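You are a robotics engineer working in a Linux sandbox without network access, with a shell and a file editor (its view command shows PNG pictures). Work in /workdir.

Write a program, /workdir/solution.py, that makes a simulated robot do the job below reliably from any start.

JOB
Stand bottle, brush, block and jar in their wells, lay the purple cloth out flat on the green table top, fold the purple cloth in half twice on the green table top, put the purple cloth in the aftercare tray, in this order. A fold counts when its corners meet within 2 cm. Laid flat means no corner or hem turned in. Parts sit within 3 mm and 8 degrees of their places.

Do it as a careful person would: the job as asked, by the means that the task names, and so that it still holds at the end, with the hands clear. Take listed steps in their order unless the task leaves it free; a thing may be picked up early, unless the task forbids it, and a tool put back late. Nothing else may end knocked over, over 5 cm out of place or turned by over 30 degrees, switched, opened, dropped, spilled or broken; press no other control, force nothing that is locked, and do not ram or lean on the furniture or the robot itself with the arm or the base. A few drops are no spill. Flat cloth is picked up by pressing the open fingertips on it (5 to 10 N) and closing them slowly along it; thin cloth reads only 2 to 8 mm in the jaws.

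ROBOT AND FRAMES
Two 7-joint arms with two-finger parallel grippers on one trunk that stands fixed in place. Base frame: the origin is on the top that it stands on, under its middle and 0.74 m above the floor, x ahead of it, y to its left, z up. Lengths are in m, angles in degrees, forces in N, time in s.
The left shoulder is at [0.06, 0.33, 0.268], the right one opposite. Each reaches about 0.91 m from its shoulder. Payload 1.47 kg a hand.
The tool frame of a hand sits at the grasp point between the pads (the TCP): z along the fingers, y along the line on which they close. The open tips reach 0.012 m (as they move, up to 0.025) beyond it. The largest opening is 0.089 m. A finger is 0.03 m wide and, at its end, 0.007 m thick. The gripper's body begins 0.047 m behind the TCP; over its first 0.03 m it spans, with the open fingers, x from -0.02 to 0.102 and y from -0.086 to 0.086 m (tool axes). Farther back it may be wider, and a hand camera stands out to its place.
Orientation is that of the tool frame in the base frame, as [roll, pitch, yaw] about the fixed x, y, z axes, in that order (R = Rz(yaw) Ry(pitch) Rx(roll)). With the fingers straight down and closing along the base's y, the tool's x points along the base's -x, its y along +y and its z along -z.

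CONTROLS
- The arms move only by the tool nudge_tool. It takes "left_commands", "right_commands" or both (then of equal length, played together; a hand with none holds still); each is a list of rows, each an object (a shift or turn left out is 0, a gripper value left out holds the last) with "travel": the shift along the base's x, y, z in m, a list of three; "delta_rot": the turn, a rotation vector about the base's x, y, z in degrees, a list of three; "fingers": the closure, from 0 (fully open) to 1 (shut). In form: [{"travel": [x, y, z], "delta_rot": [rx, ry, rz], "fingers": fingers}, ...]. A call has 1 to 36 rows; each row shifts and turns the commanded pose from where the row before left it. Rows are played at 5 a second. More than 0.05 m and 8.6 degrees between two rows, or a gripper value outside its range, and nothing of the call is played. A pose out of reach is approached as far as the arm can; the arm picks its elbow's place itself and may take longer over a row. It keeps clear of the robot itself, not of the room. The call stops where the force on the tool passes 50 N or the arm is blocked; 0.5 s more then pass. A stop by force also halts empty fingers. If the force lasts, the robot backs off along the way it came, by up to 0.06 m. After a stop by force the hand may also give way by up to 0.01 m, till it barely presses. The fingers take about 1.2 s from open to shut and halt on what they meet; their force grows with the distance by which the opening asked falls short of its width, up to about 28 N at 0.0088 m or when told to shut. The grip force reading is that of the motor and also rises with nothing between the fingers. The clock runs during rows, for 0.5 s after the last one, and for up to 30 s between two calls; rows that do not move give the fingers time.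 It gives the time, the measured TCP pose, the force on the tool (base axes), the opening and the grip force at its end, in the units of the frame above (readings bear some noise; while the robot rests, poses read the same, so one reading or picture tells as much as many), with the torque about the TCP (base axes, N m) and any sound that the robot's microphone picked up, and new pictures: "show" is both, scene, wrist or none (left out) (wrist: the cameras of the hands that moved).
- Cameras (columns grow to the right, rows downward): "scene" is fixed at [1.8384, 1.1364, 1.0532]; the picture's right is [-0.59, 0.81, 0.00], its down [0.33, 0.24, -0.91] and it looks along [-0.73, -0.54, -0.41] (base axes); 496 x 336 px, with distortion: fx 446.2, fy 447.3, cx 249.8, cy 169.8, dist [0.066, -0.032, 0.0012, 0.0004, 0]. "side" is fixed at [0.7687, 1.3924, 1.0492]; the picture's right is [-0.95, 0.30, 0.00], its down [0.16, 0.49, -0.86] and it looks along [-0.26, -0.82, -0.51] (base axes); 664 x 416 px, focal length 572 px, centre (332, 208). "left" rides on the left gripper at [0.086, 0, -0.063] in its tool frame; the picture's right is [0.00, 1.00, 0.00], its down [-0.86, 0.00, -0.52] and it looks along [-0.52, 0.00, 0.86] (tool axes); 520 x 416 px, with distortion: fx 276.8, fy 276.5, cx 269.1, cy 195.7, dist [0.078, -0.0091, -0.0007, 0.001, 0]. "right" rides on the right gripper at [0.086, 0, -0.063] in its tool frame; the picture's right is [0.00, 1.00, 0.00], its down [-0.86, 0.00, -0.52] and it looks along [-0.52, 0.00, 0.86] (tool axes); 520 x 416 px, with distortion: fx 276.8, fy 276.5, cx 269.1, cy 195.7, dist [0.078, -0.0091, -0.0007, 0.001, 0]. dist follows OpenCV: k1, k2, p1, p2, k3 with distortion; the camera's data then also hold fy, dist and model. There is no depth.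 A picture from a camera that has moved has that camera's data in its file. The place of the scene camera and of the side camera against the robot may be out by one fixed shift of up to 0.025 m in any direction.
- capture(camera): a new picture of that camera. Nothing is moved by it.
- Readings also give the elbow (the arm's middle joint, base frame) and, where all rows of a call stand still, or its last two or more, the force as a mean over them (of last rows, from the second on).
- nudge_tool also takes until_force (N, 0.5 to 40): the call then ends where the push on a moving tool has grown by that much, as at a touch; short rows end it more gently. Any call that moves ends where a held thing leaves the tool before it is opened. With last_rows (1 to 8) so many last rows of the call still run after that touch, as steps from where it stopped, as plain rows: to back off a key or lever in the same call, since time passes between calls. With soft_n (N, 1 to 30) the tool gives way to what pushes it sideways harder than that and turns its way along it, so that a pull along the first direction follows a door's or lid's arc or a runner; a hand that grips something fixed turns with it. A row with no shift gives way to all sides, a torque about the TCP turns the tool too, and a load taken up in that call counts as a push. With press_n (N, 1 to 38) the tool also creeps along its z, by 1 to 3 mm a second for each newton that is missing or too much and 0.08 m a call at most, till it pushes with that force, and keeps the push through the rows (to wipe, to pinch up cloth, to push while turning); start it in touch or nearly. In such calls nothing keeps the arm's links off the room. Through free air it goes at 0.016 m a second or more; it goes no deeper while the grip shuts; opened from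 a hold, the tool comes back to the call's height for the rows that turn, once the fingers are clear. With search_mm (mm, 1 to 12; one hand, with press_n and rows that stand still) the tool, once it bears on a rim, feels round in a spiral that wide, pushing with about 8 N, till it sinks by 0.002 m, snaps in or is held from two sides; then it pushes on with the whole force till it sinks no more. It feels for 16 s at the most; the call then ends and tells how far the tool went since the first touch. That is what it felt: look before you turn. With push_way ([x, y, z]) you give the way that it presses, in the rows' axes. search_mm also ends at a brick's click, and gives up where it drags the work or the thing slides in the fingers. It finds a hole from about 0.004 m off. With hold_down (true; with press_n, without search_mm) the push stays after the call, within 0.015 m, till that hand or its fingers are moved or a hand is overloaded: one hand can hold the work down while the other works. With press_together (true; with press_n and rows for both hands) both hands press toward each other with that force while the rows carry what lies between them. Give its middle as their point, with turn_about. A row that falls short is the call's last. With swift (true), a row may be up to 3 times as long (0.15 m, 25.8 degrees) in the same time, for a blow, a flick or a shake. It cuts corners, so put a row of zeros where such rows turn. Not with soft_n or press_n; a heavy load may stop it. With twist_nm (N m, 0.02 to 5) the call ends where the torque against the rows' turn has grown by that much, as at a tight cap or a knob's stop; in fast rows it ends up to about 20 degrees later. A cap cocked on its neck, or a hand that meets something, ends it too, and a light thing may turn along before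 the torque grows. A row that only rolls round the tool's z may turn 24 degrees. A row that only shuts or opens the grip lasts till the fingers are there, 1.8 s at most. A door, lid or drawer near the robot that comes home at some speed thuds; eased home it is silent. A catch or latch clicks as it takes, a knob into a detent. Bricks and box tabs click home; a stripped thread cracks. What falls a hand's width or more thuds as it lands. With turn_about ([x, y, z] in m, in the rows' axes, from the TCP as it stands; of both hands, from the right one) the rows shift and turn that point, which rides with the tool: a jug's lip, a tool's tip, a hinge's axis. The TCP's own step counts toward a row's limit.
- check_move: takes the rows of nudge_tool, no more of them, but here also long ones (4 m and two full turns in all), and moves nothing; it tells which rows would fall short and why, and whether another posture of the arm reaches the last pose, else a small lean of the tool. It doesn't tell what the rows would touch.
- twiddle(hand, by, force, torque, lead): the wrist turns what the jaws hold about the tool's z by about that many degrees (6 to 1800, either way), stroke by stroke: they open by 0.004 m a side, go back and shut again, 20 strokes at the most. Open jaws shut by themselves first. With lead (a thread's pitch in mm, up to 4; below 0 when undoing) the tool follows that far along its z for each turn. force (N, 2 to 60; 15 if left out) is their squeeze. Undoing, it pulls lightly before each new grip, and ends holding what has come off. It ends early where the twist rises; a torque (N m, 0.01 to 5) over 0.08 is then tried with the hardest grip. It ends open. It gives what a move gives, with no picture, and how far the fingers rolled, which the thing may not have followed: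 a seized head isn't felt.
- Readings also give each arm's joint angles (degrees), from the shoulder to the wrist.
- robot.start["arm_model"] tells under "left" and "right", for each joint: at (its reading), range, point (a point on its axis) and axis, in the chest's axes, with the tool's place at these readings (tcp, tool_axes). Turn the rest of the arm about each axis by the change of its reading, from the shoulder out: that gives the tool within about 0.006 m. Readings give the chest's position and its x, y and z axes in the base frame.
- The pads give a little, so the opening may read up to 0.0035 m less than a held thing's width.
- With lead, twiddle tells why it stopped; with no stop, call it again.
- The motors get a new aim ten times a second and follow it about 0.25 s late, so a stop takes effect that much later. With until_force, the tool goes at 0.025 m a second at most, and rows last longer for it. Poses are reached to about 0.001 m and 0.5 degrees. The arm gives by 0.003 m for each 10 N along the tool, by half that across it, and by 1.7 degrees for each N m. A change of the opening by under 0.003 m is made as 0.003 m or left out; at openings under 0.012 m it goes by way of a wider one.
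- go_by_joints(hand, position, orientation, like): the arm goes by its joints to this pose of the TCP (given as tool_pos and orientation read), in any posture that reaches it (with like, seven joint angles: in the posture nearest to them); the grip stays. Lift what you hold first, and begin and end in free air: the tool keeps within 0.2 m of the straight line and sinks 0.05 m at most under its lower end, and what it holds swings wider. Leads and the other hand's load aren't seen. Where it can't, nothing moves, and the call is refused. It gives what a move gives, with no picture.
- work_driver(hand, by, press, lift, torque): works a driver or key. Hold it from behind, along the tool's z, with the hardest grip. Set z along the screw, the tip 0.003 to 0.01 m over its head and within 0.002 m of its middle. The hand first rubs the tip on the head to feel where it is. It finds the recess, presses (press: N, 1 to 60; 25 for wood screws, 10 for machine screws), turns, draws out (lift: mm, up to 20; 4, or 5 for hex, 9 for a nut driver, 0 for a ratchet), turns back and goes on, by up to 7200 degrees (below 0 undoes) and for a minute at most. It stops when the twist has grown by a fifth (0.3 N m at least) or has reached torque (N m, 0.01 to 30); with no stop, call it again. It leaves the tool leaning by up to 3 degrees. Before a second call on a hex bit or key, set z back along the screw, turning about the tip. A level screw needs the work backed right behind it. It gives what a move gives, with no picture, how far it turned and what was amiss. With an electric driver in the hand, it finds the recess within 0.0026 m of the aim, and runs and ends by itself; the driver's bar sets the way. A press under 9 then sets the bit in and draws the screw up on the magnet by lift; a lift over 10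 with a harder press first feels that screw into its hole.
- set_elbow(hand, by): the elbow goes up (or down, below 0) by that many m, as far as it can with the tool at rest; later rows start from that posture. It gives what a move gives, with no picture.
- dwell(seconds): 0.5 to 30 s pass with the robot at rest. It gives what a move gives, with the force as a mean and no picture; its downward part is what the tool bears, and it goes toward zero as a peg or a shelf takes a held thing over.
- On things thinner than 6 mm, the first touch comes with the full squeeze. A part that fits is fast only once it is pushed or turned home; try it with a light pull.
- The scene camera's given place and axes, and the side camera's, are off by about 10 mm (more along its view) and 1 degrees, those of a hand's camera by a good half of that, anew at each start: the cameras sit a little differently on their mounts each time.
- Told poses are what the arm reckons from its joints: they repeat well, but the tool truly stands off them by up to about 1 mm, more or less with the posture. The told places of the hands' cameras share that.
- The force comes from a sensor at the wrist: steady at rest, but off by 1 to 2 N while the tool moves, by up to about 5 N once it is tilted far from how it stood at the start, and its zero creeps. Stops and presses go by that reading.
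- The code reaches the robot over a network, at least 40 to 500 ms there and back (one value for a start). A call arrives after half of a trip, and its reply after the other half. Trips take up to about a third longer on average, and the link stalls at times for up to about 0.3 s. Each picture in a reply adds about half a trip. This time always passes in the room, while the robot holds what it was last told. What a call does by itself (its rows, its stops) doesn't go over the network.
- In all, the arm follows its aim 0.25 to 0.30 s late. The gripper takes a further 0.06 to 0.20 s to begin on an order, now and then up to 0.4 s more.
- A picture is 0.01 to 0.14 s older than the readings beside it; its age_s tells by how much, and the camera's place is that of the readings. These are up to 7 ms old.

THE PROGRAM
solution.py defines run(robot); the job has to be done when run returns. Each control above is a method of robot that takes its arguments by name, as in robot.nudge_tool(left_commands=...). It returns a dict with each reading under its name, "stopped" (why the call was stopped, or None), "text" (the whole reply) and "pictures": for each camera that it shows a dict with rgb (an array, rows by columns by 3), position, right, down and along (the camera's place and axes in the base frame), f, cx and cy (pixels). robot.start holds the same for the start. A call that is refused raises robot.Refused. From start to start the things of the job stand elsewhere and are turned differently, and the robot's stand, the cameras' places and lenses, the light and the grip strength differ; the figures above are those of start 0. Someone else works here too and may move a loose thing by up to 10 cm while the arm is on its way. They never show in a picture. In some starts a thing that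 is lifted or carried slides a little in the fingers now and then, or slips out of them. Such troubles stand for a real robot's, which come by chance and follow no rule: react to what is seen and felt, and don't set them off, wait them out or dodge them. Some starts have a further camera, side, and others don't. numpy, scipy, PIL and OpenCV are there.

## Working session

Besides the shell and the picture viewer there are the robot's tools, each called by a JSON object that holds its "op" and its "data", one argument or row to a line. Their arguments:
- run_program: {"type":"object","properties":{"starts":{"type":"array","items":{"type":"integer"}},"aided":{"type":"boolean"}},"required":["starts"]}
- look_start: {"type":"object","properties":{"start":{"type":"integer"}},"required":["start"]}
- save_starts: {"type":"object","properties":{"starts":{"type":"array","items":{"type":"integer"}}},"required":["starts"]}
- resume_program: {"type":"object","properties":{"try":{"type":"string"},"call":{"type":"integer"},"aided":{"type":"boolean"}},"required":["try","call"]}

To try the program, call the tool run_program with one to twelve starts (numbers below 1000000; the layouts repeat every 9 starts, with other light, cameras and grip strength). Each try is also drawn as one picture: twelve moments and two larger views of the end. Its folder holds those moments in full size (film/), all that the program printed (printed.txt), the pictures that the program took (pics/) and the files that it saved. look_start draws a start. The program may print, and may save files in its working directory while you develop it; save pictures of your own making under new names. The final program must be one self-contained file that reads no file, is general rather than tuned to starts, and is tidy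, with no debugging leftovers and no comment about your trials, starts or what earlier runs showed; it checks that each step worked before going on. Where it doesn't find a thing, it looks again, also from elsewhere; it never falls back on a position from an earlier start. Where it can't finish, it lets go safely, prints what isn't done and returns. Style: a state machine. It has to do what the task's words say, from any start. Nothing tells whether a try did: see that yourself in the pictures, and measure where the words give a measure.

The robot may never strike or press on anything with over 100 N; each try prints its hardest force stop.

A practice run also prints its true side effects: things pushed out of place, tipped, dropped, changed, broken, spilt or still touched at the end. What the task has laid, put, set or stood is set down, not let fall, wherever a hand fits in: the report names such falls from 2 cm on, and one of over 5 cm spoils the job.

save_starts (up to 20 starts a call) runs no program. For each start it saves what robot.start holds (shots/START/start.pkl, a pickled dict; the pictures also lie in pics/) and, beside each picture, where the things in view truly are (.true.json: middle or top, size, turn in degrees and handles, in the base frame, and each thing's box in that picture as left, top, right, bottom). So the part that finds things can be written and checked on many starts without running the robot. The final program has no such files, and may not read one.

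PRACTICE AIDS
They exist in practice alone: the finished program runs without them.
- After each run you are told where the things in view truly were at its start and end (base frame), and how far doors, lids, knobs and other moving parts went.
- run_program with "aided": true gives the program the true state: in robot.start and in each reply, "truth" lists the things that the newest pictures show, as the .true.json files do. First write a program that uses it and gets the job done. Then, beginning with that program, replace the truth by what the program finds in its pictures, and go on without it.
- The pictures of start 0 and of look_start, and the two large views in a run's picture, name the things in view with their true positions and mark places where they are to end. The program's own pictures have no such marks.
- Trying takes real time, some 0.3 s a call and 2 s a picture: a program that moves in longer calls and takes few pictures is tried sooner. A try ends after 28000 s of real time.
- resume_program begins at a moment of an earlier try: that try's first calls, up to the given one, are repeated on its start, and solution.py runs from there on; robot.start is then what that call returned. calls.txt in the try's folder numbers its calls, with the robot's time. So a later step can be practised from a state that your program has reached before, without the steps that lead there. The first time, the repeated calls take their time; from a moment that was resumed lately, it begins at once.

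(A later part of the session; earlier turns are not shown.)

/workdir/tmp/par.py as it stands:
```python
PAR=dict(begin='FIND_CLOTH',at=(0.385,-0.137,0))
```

View /workdir/tmp/m.png

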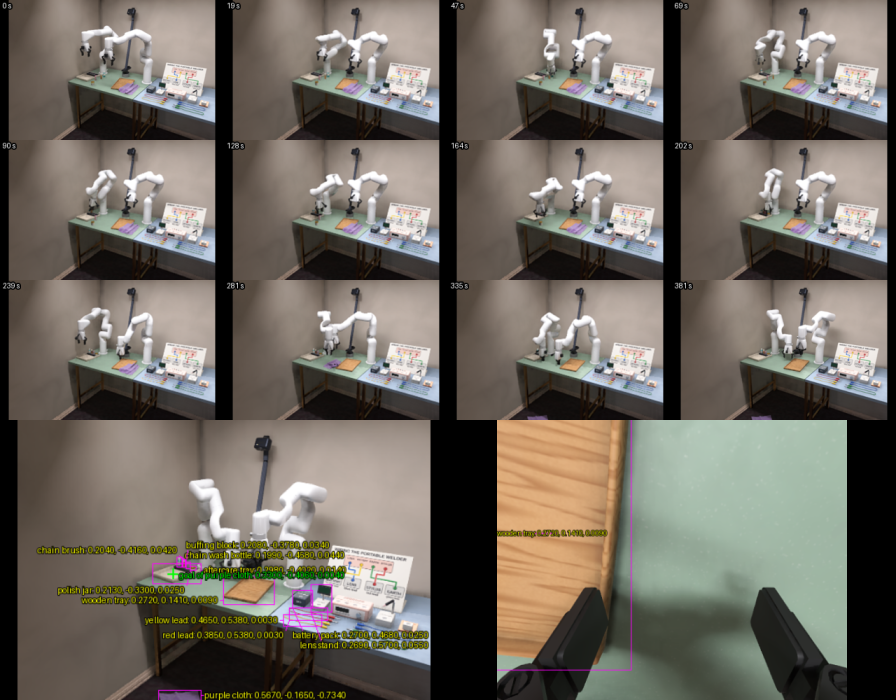

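```bash
cd /workdir && wc -l src/*.py && cat dev/build.py && cat dev/j.sh && cat src/m_job.py
```

```text
   133 src/a_head.py
   205 src/b_arm.py
   331 src/c_rig.py
   127 src/d_view.py
   227 src/e_shapes.py
   231 src/f_things.py
   181 src/g_plan.py
   118 src/h_cloth.py
   137 src/i_fold.py
   132 src/l_scene.py
   456 src/m_job.py
  2278 total
import sys,glob
s=''.join(open(f).read() for f in sorted(glob.glob('/workdir/src/*.py')))
for f in sys.argv[1:]: s+='\n\n'+open(f).read()
open('/workdir/solution.py','w').write(s.rstrip()+'\n')
#!/bin/bash
cd /workdir; echo "PAR=dict($1)" > tmp/par.py; shift; python3 dev/build.py tmp/par.py dev/log.py dev/truth.py dev/trace.py "$@"; python3 -c "import ast;ast.parse(open('solution.py').read())"
# ---------------------------------------------------------------- the job

class State(enum.Enum):
    SURVEY = enum.auto()
    FIND_PARTS = enum.auto()
    REACH_PART = enum.auto()
    GRIP_PART = enum.auto()
    CARRY_PART = enum.auto()
    SEAT_PART = enum.auto()
    CHECK_PART = enum.auto()
    PUT_BACK_PART = enum.auto()
    SET_DOWN_PART = enum.auto()
    FIND_CLOTH = enum.auto()
    MAKE_ROOM = enum.auto()
    DRAW_CLOTH = enum.auto()
    LAY_FLAT = enum.auto()
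    PULL_BACK = enum.auto()
    FOLD_ONCE = enum.auto()
    FOLD_TWICE = enum.auto()
    STOW_CLOTH = enum.auto()
    CHECK_TRAY = enum.auto()
    SHIFT_CLOTH = enum.auto()
    LET_GO = enum.auto()
    FINISH = enum.auto()
    DONE = enum.auto()


CLOTH_STEPS = ("lay the cloth flat", "fold it once", "fold it a second time", "put it in the aftercare tray")
FLAT, STRIP, PACKET, STOWED = range(1, 5)


class Job:
    """The state machine.  Each state's method does its step and returns the next state."""

    MOST_VISITS = {State.FIND_CLOTH: 50, State.DRAW_CLOTH: 8, State.LAY_FLAT: 8, State.PULL_BACK: 8,
                   State.FOLD_ONCE: 4, State.FOLD_TWICE: 6, State.STOW_CLOTH: 5, State.SHIFT_CLOTH: 5}
    MOST_TROUBLES = 4

    def __init__(self, robot):
        self.rig, self.scene = Rig(robot), Scene()
        self.visits, self.troubles = collections.Counter(), collections.Counter()
        self.views, self.failed_picks = [], []
        self.transfer = self.gripped = self.cloth = self.expected = self.shift = None
        self.trailing = np.array([0, 1.0, 0])
        self.steps_done = 0

    def run(self):
        state = State.SURVEY
        while state is not State.DONE:
            state = self.step(state)

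    def step(self, state):
        self.visits[state] += 1
        if self.visits[state] > self.MOST_VISITS.get(state, 30):
            return State.FINISH
        try:
            return getattr(self, state.name.lower())()
        except (Trouble, self.rig.robot.Refused) as trouble:
            print(f"{state.name}: {trouble}")
            return self.after_trouble(state)

    def after_trouble(self, state):
        self.troubles[state, self.part] += 1
        if state is State.FINISH:
            return State.DONE
        if state is State.GRIP_PART:
            self.failed_picks.append(self.transfer.pick)
        if state in (State.CARRY_PART, State.SEAT_PART) and self.holds_part():
            return State.PUT_BACK_PART
        return State.FINISH if self.troubles[state, self.part] > self.MOST_TROUBLES else State.LET_GO

    def let_go(self):
        """Free the hands, then look afresh at what is to be done."""
        self.rig.let_go()
        if not (self.scene.tray and self.scene.board):
            return State.SURVEY
        return State.FIND_PARTS if self.part else State.FIND_CLOTH

    def finish(self):
        """Say what, if anything, is not done, and leave the hands empty and clear."""
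        undone = [f"stand the {part.name} in its well" for part in PARTS if part not in self.scene.seated]
        undone += CLOTH_STEPS[self.steps_done:]
        print("Not done: " + ", ".join(undone) + "." if undone else "The job is done.")
        self.rig.let_go()
        return State.DONE

    @property
    def part(self):
        return next((part for part in PARTS if part not in self.scene.seated), None)

    def holds_part(self):
        return abs(self.rig.opening("right") - self.transfer.width) < 0.005

    # ------------------------------------------------------------ looking round

    def survey(self):
        """Look at the table from several sides, to find the trays and the cameras' true places."""
        rig, scene = self.rig, self.scene
        aside = ((0, 0), (0.03, -0.07), (-0.03, 0.05))[self.troubles[State.SURVEY, self.part] % 3]
        for hand, thing, point in (("left", WoodenTray, (0.32, 0.2)), ("right", Tray, (0.32, -0.27))):
            views = [rig.look_at(hand, np.add(point, aside), 0.42, (0, 30, -30, 60, -60)),
                     rig.look_at(hand, np.add(point, aside), 0.34)]
            pose = calibrate_on(views, thing)
            if not pose:
                raise Trouble(f"the {hand} camera's pictures of the tray do not agree")
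            if thing is Tray:
                scene.tray = pose
            else:
                scene.board = pose
        scene.update_wells(views)
        self.views = views
        return State.FIND_PARTS if scene.find_parts(views) or scene.seated else State.REACH_PART

    def see_tray(self):
        """A picture of the aftercare tray from its far side, where no part hides another."""
        rig, scene = self.rig, self.scene
        for _ in range(3):
            before = scene.tray
            view = rig.look_at("right", before.apply((-0.04, 0, 0)), 0.3, (180, 200, 160), (0, -12, 12),
                               scene.obstacles())
            if not scene.update_tray([view]):
                scene.update_tray([rig.look_at("right", (0.33, -0.3), 0.42)])
            elif np.linalg.norm(scene.tray.p - before.p) < 0.03:
                return view
        raise Trouble("the aftercare tray is not to be seen")

    def find_parts(self):
        """See which parts stand in their wells, and look for the others from more and more places."""
        rig, scene = self.rig, self.scene
        self.views = views = [self.see_tray()]
        scene.update_wells(views)
        missing = [part for part in PARTS if part not in scene.seated]
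        for point, height, yaws in (((0.36, -0.2), 0.4, (180, 210, 150)), ((0.33, -0.23), 0.36, (270, 240, 90)),
                                    ((0.4, -0.08), 0.36, (180, 150, 210)), ((0.25, -0.12), 0.36, (240, 210, 180))):
            if missing:
                views.append(rig.look_at("right", point, height, yaws))
                scene.update_board(views)
                missing = scene.find_parts(views)
        if self.part in missing:
            raise Trouble(f"the {self.part.name} is not to be seen")
        return State.REACH_PART if self.part else State.FIND_CLOTH

    # ------------------------------------------------------------ the parts

    def reach_part(self):
        """Hover over the part and make sure that it still stands there."""
        rig, scene, part = self.rig, self.scene, self.part
        before = scene.loose[part]
        plan = plan_transfer(rig, part, before, part.seat(scene.tray), scene.obstacles(part), self.failed_picks)
        rig.travel("right", plan.hover, [plan.pick, *plan.way, plan.place, plan.place.raised(0.1)],
                   0.08, scene.obstacles(), plan.posture)
        now = scene.find_part([rig.look("right")] + ([] if plan.into_well else self.views), part)
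        if not now:
            raise Trouble(f"the {part.name} is not where it was")
        shift = part.middle(now) - part.middle(before)
        if np.linalg.norm(shift) > 0.005 or abs(now.R[:, 2] @ before.R[:, 2]) < 0.99:
            return State.REACH_PART
        self.transfer = replace(plan, pick=plan.pick.shifted(shift))
        return State.GRIP_PART

    def grip_part(self):
        rig, part, plan = self.rig, self.part, self.transfer
        rig.move({"right": [plan.hover]}, openings={"right": plan.width + 0.016}, rest=2)
        if rig.move({"right": [plan.pick]}, 0.025, rest=1, until_force=6):
            raise Trouble(f"the fingers met something on the way to the {part.name}")
        rig.grip({"right": plan.width - 0.012}, steps=3)
        if not self.holds_part():
            raise Trouble(f"the fingers did not close on the {part.name}")
        if plan.into_well:
            view = self.scene.of_held(rig.look("right"), part)
            held = foot_in_view(view, part, view.tool @ plan.grasp.inverse())
            self.transfer = replace(plan, grasp=held.inverse() @ view.tool)
            self.gripped = pose_in_hand(view, part, self.transfer.grasp.inverse())
        del self.scene.loose[part]
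        return State.CARRY_PART

    def carry_part(self):
        rig, plan = self.rig, self.transfer
        rig.move({"right": plan.way[:1]}, 0.1)
        rig.move({"right": [*plan.way[1:], plan.place.raised(0.032)]}, 0.15, rest=2)
        return State.SEAT_PART if plan.into_well else State.SET_DOWN_PART

    def seat_part(self):
        """Line the part up with its well by a picture that shows both, and lower it in."""
        rig, scene, part, plan = self.rig, self.scene, self.part, self.transfer
        if not self.holds_part():
            raise Trouble(f"the {part.name} has slipped out")
        view = rig.look("right")
        slide = pose_in_hand(scene.of_held(view, part), part, self.gripped) @ self.gripped.inverse()
        held = slide @ plan.grasp.inverse()
        print('slide', held.p - plan.grasp.inverse().p, held.turn_to(plan.grasp.inverse()))
        if np.linalg.norm(held.apply(part.corners) - plan.grasp.local(part.corners), axis=1).max() < 0.003:
            held = plan.grasp.inverse()
        held = foot_in_view(scene.of_held(view, part), part, view.tool @ held)
        if not scene.update_tray([view], [held.apply(part.corners)]):
            raise Trouble("the tray is not where it was")
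        seat = scene.well_in_view(view, part, held)
        spin = bearing(held.R[:, 0]) if part.round else bearing(seat.R[:, 0])
        upright = turn(UP, wrap(spin - bearing(held.R[:, 0]), 180) + bearing(held.R[:, 0]))
        place = Pose(seat.p, upright) @ held.inverse() @ view.tool
        place = Pose(place.p + rig.aim["right"].p - view.tool.p, place.R)
        print('step', place.p - rig.aim['right'].p, rig.aim['right'].turn_to(place))
        rig.move({"right": [place.raised(0.028)]}, 0.05, rest=1)
        rig.move({"right": [place.raised(-0.004)]}, 0.02, until_force=5)
        if rig.pose("right").p[2] > place.p[2] + 0.006:
            rig.play({"right": [{}] * 5}, press_n=6, search_mm=4, push_way=[0, 0, -1])
        if rig.pose("right").p[2] > place.p[2] + 0.012:
            rig.move({"right": [place.raised(0.032)]}, 0.05, rest=2)
            raise Trouble(f"the {part.name} does not go into its well")
        rig.grip({"right": plan.width + 0.008})
        rig.move({"right": [rig.aim["right"].raised(0.07)]}, 0.1, rest=1)
        return State.CHECK_PART

    def check_part(self):
        scene, part = self.scene, self.part
        views = [self.rig.look("right")]
        if not (scene.update_tray(views, [part.seat(scene.tray).apply(part.corners)]) and scene.sits_in_well(views, part)):
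            return State.FIND_PARTS
        scene.seated.add(part)
        return State.REACH_PART if self.part in scene.loose else State.FIND_PARTS

    def put_back_part(self):
        """Set the held part down where it came from, so that the hand is free to look round."""
        rig, plan = self.rig, self.transfer
        way = [rig.aim["right"], *plan.way[::-1]]
        nearest = 1 + int(np.argmin([np.linalg.norm(pose.p - way[0].p) for pose in way[1:]]))
        rig.move({"right": way[nearest:]}, 0.1)
        self.transfer = replace(plan, place=plan.pick)
        return State.SET_DOWN_PART

    def set_down_part(self):
        rig, plan = self.rig, self.transfer
        rig.move({"right": [plan.place.raised(-0.006)]}, 0.025, until_force=3)
        rig.grip({"right": plan.width + 0.012}, steps=3)
        rig.move({"right": [rig.aim["right"].raised(0.09)]}, 0.08)
        return State.FIND_PARTS

    # ------------------------------------------------------------ the cloth

    def park(self, hand):
        place = np.array([0.4, 0.26 if hand == "left" else -0.41, 0.22])
        if np.linalg.norm(self.rig.aim[hand].p - place) > 0.02:
            self.rig.travel(hand, Pose(place, hand_axes(180)), obstacles=self.scene.obstacles())

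    def see_cloth(self, z=0.002):
        """Get the whole cloth into one picture, looking where it should be and then elsewhere."""
        rig, scene = self.rig, self.scene
        places = [scene.board.p if self.expected is None else self.expected, (0.36, -0.13), (0.34, 0.2), (0.33, -0.3)]
        for attempt in range(7):
            if not places:
                break
            place = places.pop(0)
            hand, other = HANDS if place[1] > 0.05 else HANDS[::-1]
            self.park(other)
            view = rig.look_at(hand, (np.clip(place[0], 0.3, 0.42), place[1]), 0.39 + 0.01 * attempt,
                               obstacles=scene.obstacles())
            self.cloth = Patch.seen_in(view, z)
            if self.cloth and self.cloth.whole:
                self.expected = self.cloth.middle
                return view
            if self.cloth:
                places.insert(0, self.cloth.middle)
        raise Trouble("the cloth is not to be seen")

    def find_cloth(self):
        """See how the cloth lies, and so what is to be done with it next."""
        scene = self.scene
        view = self.see_cloth()
        cloth, half = self.cloth, CLOTH_SIDE / 2
        scene.update_edge([view])
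        scene.update_board([view])
        old = scene.tray; print('tray', scene.update_tray([view]), scene.tray.p - old.p, old.turn_to(scene.tray)); scene.tray = old
        print('cloth', cloth.corners[:, :2].round(4).tolist(), cloth.sides, round(cloth.area / CLOTH_SIDE ** 2, 3))
        if self.steps_done >= PACKET and scene.in_compartment(cloth.middle[None], 0.0):
            return State.CHECK_TRAY
        if cloth.is_rectangle(CLOTH_SIDE, CLOTH_SIDE, 0.008) and cloth.middle[1] < 0.05:
            self.steps_done = FLAT
            return State.FOLD_ONCE
        if self.steps_done in (FLAT, STRIP) and cloth.is_rectangle(CLOTH_SIDE, half, 0.014):
            self.steps_done = STRIP
            self.shift = shift_to_edge(cloth, CLOTH_SIDE, scene.edge, STRIP_OVERHANG)
            return State.SHIFT_CLOTH if self.shift else State.FOLD_TWICE
        if self.steps_done in (STRIP, PACKET) and cloth.is_rectangle(half, half, 0.016):
            self.steps_done = PACKET
            self.shift = shift_to_edge(cloth, half, scene.edge, PACKET_OVERHANG)
            return State.SHIFT_CLOTH if self.shift else State.STOW_CLOTH
        self.steps_done = 0
        if cloth.middle[1] > 0.05:
            return State.MAKE_ROOM
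        if cloth.outline[:, 0].max() > scene.edge - 0.004 and pulling_bars(cloth, cloth.near_side):
            return State.PULL_BACK
        return State.LAY_FLAT if cloth.hems(self.trailing) else State.DRAW_CLOTH

    def make_room(self):
        """Where the trays stand too close for the cloth, ease the wooden one's corner aside."""
        rig, scene = self.rig, self.scene
        spot, room = flat_spot(scene.obstacles(), scene.edge)
        print('spot', spot.p, bearing(spot.R[:, 0]), room)
        if room > 0.012:
            return State.DRAW_CLOTH
        board = Pose(scene.board.p, turn(UP, wrap(bearing(scene.board.R[:, 0]), 180)))
        end = np.sign(-board.R[1, 0])
        R = hand_axes(bearing(board.R[:, 0]) + 180)
        push = min(2 * (0.02 - room), 0.045)
        way = [tips_at(board.apply((0.135 * end, y, z)), R) for y, z in
               ((-0.125, 0.05), (-0.125, 0.005), (push - 0.108, 0.005), (push - 0.12, 0.005), (push - 0.12, 0.06))]
        self.park("right")
        rig.travel("left", way[0], way[1:], 0.0, scene.obstacles())
        rig.move({"left": way[1:2]}, 0.05, rest=3)
        rig.move({"left": way[2:3]}, 0.025, until_force=12)
        rig.move({"left": way[3:]}, 0.08)
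        self.see_cloth()
        scene.update_board([rig.look("left")])
        return State.DRAW_CLOTH

    def draw_cloth(self):
        """Pinch the middle of the cloth's right edge and draw it out onto the free table."""
        rig, scene, cloth = self.rig, self.scene, self.cloth
        spot, _ = flat_spot(scene.obstacles(), scene.edge)
        left, opening = np.array([0, 1.0, 0]), 0.032
        print('spot', spot.p, bearing(spot.R[:, 0]), _)

        def pinch_at(x):
            edge = cloth.outline[np.abs(cloth.outline[:, 0] - x) < 0.015]
            y = edge[edge[:, 1] < edge[:, 1].mean(), 1].max()
            return np.array([x, y + 0.004 + opening / 2, 0])

        def rim_room(point):
            pads = point + block_points((-0.015, 0.015), np.linspace(-1, 1, 5) * (opening / 2 + 0.008), (0,))
            beyond = (np.abs(scene.board.local(pads)[:, :2]) - np.array(WoodenTray.size[:2]) / 2).max(1)
            return np.abs(beyond + 0.005).min() - 0.005

        grips = [pinch_at(cloth.middle[0] - 0.012 + dx) for dx in np.arange(-0.06, 0.061, 0.005)]
        grip = max(grips, key=lambda p: min(rim_room(p), 0.008) - 0.1 * abs(p[0] - cloth.middle[0] + 0.012))
        x = spot.p[0] + grip[0] - cloth.middle[0] + 0.008
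        end = np.array([x, scene.tray.apply((x - scene.tray.p[0], 0.097, 0))[1] + 0.05, 0.004])
        farthest = np.array([x, max(end[1] - 0.022, spot.p[1] - 0.13), 0.008])
        end[1] = max(end[1], farthest[1])
        print('draw', grip, rim_room(grip), end)
        R = hand_axes(180)
        way = [tips_at(p, R) for p in (grip + 0.035 * UP, grip + 0.05 * UP, at_height(0.4 * end + 0.6 * grip, 0.06),
                                       farthest + (0, 0.06, 0.032), farthest, end)]
        self.park("right")
        rig.travel("left", way[0], way[1:], opening, scene.obstacles())
        rig.pinch(["left"], left)
        rig.move({"left": way[1:]}, 0.1, rest=2)
        rig.stroke(["left"], opening, -left, 5, press_n=3)
        rig.move({"left": [rig.aim["left"].raised(0.06)]}, 0.08)
        self.expected, self.trailing = spot.p, left
        return State.FIND_CLOTH

    def lay_flat(self):
        """Take the cloth by two corners, let it hang, and sweep it out till that hem hangs over the table's edge."""
        rig, scene = self.rig, self.scene
        spot, _ = flat_spot(scene.obstacles(), scene.edge)
        hems = self.cloth.hems(self.trailing)[:3]
        paths = rig.bring_both((paths for (a, b), inset in itertools.product(hems, (0.004, 0.015))
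                                for paths in ways_to_hold(laying_bars(a, b, inset, spot))), HEM_PINCH, scene.obstacles())
        inward = unit(sum(path[2].p - path[1].p for path in paths.values()) * (1, 1, 0))
        rig.move({hand: path[1:2] for hand, path in paths.items()}, rest=1)
        rig.pinch(HANDS, inward)
        rig.carry({hand: path[2:7] for hand, path in paths.items()})
        rig.carry({hand: path[7:] for hand, path in paths.items()})
        rig.stroke(HANDS, 0.05, spot.R[:, 0], 4)
        rig.move({hand: [rig.aim[hand].shifted((0.01, 0, 0.06))] for hand in HANDS}, 0.08)
        self.expected, self.trailing = spot.p, -spot.R[:, 0]
        return State.FIND_CLOTH

    def pull_back(self):
        """Press on the near corners and slide the cloth back onto the table, which smooths its far hem."""
        rig, scene = self.rig, self.scene
        spot, _ = flat_spot(scene.obstacles(), scene.edge)
        paths = rig.bring_both(ways_to_hold(pulling_bars(self.cloth, spot)), 0.003, scene.obstacles())
        rig.move({hand: path[1:2] for hand, path in paths.items()}, rest=1)
        rig.slide({hand: path[3] for hand, path in paths.items()})
        self.expected = spot.p
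        return State.FIND_CLOTH

    def fold_once(self):
        """Lift the flat cloth by its middle line, so that its halves meet, and lay them down together."""
        rig, scene, corners = self.rig, self.scene, self.cloth.corners
        near, far = corners[[0, 3]].mean(0), corners[[1, 2]].mean(0)
        crease = np.array([scene.edge - 0.012 - CLOTH_SIDE / 2, self.cloth.middle[1] + 0.105, 0])
        bars = halving_bars(near, far, crease)
        paths = rig.bring_both(ways_to_hold(bars, HANDS), HEM_PINCH, scene.obstacles())
        rig.move({hand: path[1:2] for hand, path in paths.items()}, rest=1)
        rig.pinch(HANDS)
        rig.carry({hand: path[2:4] for hand, path in paths.items()})
        rig.carry({hand: path[4:] for hand, path in paths.items()})
        rig.stroke(HANDS, 0.03, np.array([0, 1.0, 0]), 3)
        rig.move({hand: [rig.aim[hand].shifted((0, 0.02, 0.05))] for hand in HANDS}, 0.06)
        return State.FIND_CLOTH

    def fold_twice(self):
        """Scoop up the strip's end where it overhangs the table, and turn it over like a page."""
        rig, scene, corners = self.rig, self.scene, self.cloth.corners
        length = min(self.cloth.sides[0], CLOTH_SIDE - BLUR) * unit(corners[1] - corners[0])
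        moves = {hand: page_turn(hand, near + length + (0, 0.014 * side, 0), near + (0, 0.009 * side - 0.002, 0), scene.edge)
                 for hand, near, side in (("right", corners[0], 1), ("left", corners[3], -1))}
        rig.bring_both([{hand: sum(parts, []) for hand, parts in moves.items()}], 0.003, scene.obstacles())
        come, shut, arc, away = ({hand: parts[k] for hand, parts in moves.items()} for k in range(4))
        rig.scoop(come, shut)
        rig.carry(arc)
        rig.stroke(HANDS, 0.05, np.array([-1.0, 0, 0]), 5)
        rig.move({hand: path[1:] for hand, path in away.items()}, 0.08)
        return State.FIND_CLOTH

    def stow_cloth(self):
        """Scoop up the packet by its crease and lay it into the tray's compartment."""
        rig, scene = self.rig, self.scene
        come, shut, way, away = stowing_way(self.cloth.far_side.p, scene.edge, scene.tray)
        rig.travel("right", come[0], come[1:] + shut + way + away, MAX_OPENING, scene.obstacles())
        rig.scoop({"right": come}, {"right": shut})
        rig.carry({"right": way}, 0.06)
        rig.stroke(["right"], 0.02, -scene.tray.R[:, 1], 3)
        rig.move({"right": [rig.aim["right"].raised(0.1)]}, 0.06)
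        self.expected = scene.tray.apply((Tray.compartment_x, 0, 0))
        return State.CHECK_TRAY

    def check_tray(self):
        """See that the folded cloth lies within its compartment, and the parts still in their wells."""
        scene = self.scene
        scene.update_wells([self.see_tray()])
        self.see_cloth(Tray.floor + 0.004)
        cloth, half = self.cloth, CLOTH_SIDE / 2
        print('cloth', cloth.corners[:, :2].round(4).tolist(), cloth.sides, round(cloth.area / CLOTH_SIDE ** 2, 3))
        if not scene.in_compartment(cloth.middle[None], 0.0):
            return State.FIND_CLOTH
        if not cloth.is_rectangle(half, half, 0.025):
            self.steps_done = 0
            return State.FIND_CLOTH
        if not scene.in_compartment(cloth.outline, 0.004):
            goal = scene.tray.apply((Tray.compartment_x, 0, 0))
            lead = 0.02 * unit(goal - cloth.middle)
            self.shift = [Pose(point + lead, scene.tray.R) for point in (cloth.middle, goal)]
            return State.SHIFT_CLOTH
        self.steps_done = STOWED
        return State.FIND_PARTS if self.part else State.FINISH

    def shift_cloth(self):
        """Press spread fingertips on the folded cloth, and slide it to where it is wanted."""
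        rig, obstacles, opening = self.rig, self.scene.obstacles(), 0.07
        start, goal = self.shift
        stages = (start.raised(0.06), start.raised(0.02), goal.raised(0.005))
        ways = [[tips_at(pose.p, pose.R @ hand_axes(yaw)) for pose in stages] for yaw in (180, 0, 270, 90)]
        way = max(ways, key=lambda way: min(hand_clearance(way, opening, obstacles), 0.01))
        self.park("left")
        rig.travel("right", way[0], way[1:], opening, obstacles)
        rig.move({"right": way[1:2]}, 0.05, rest=1)
        rig.slide({"right": way[2]})
        self.expected = self.cloth.middle + goal.p - start.p
        return State.FIND_CLOTH


def run(robot):
    Job(robot).run()
```

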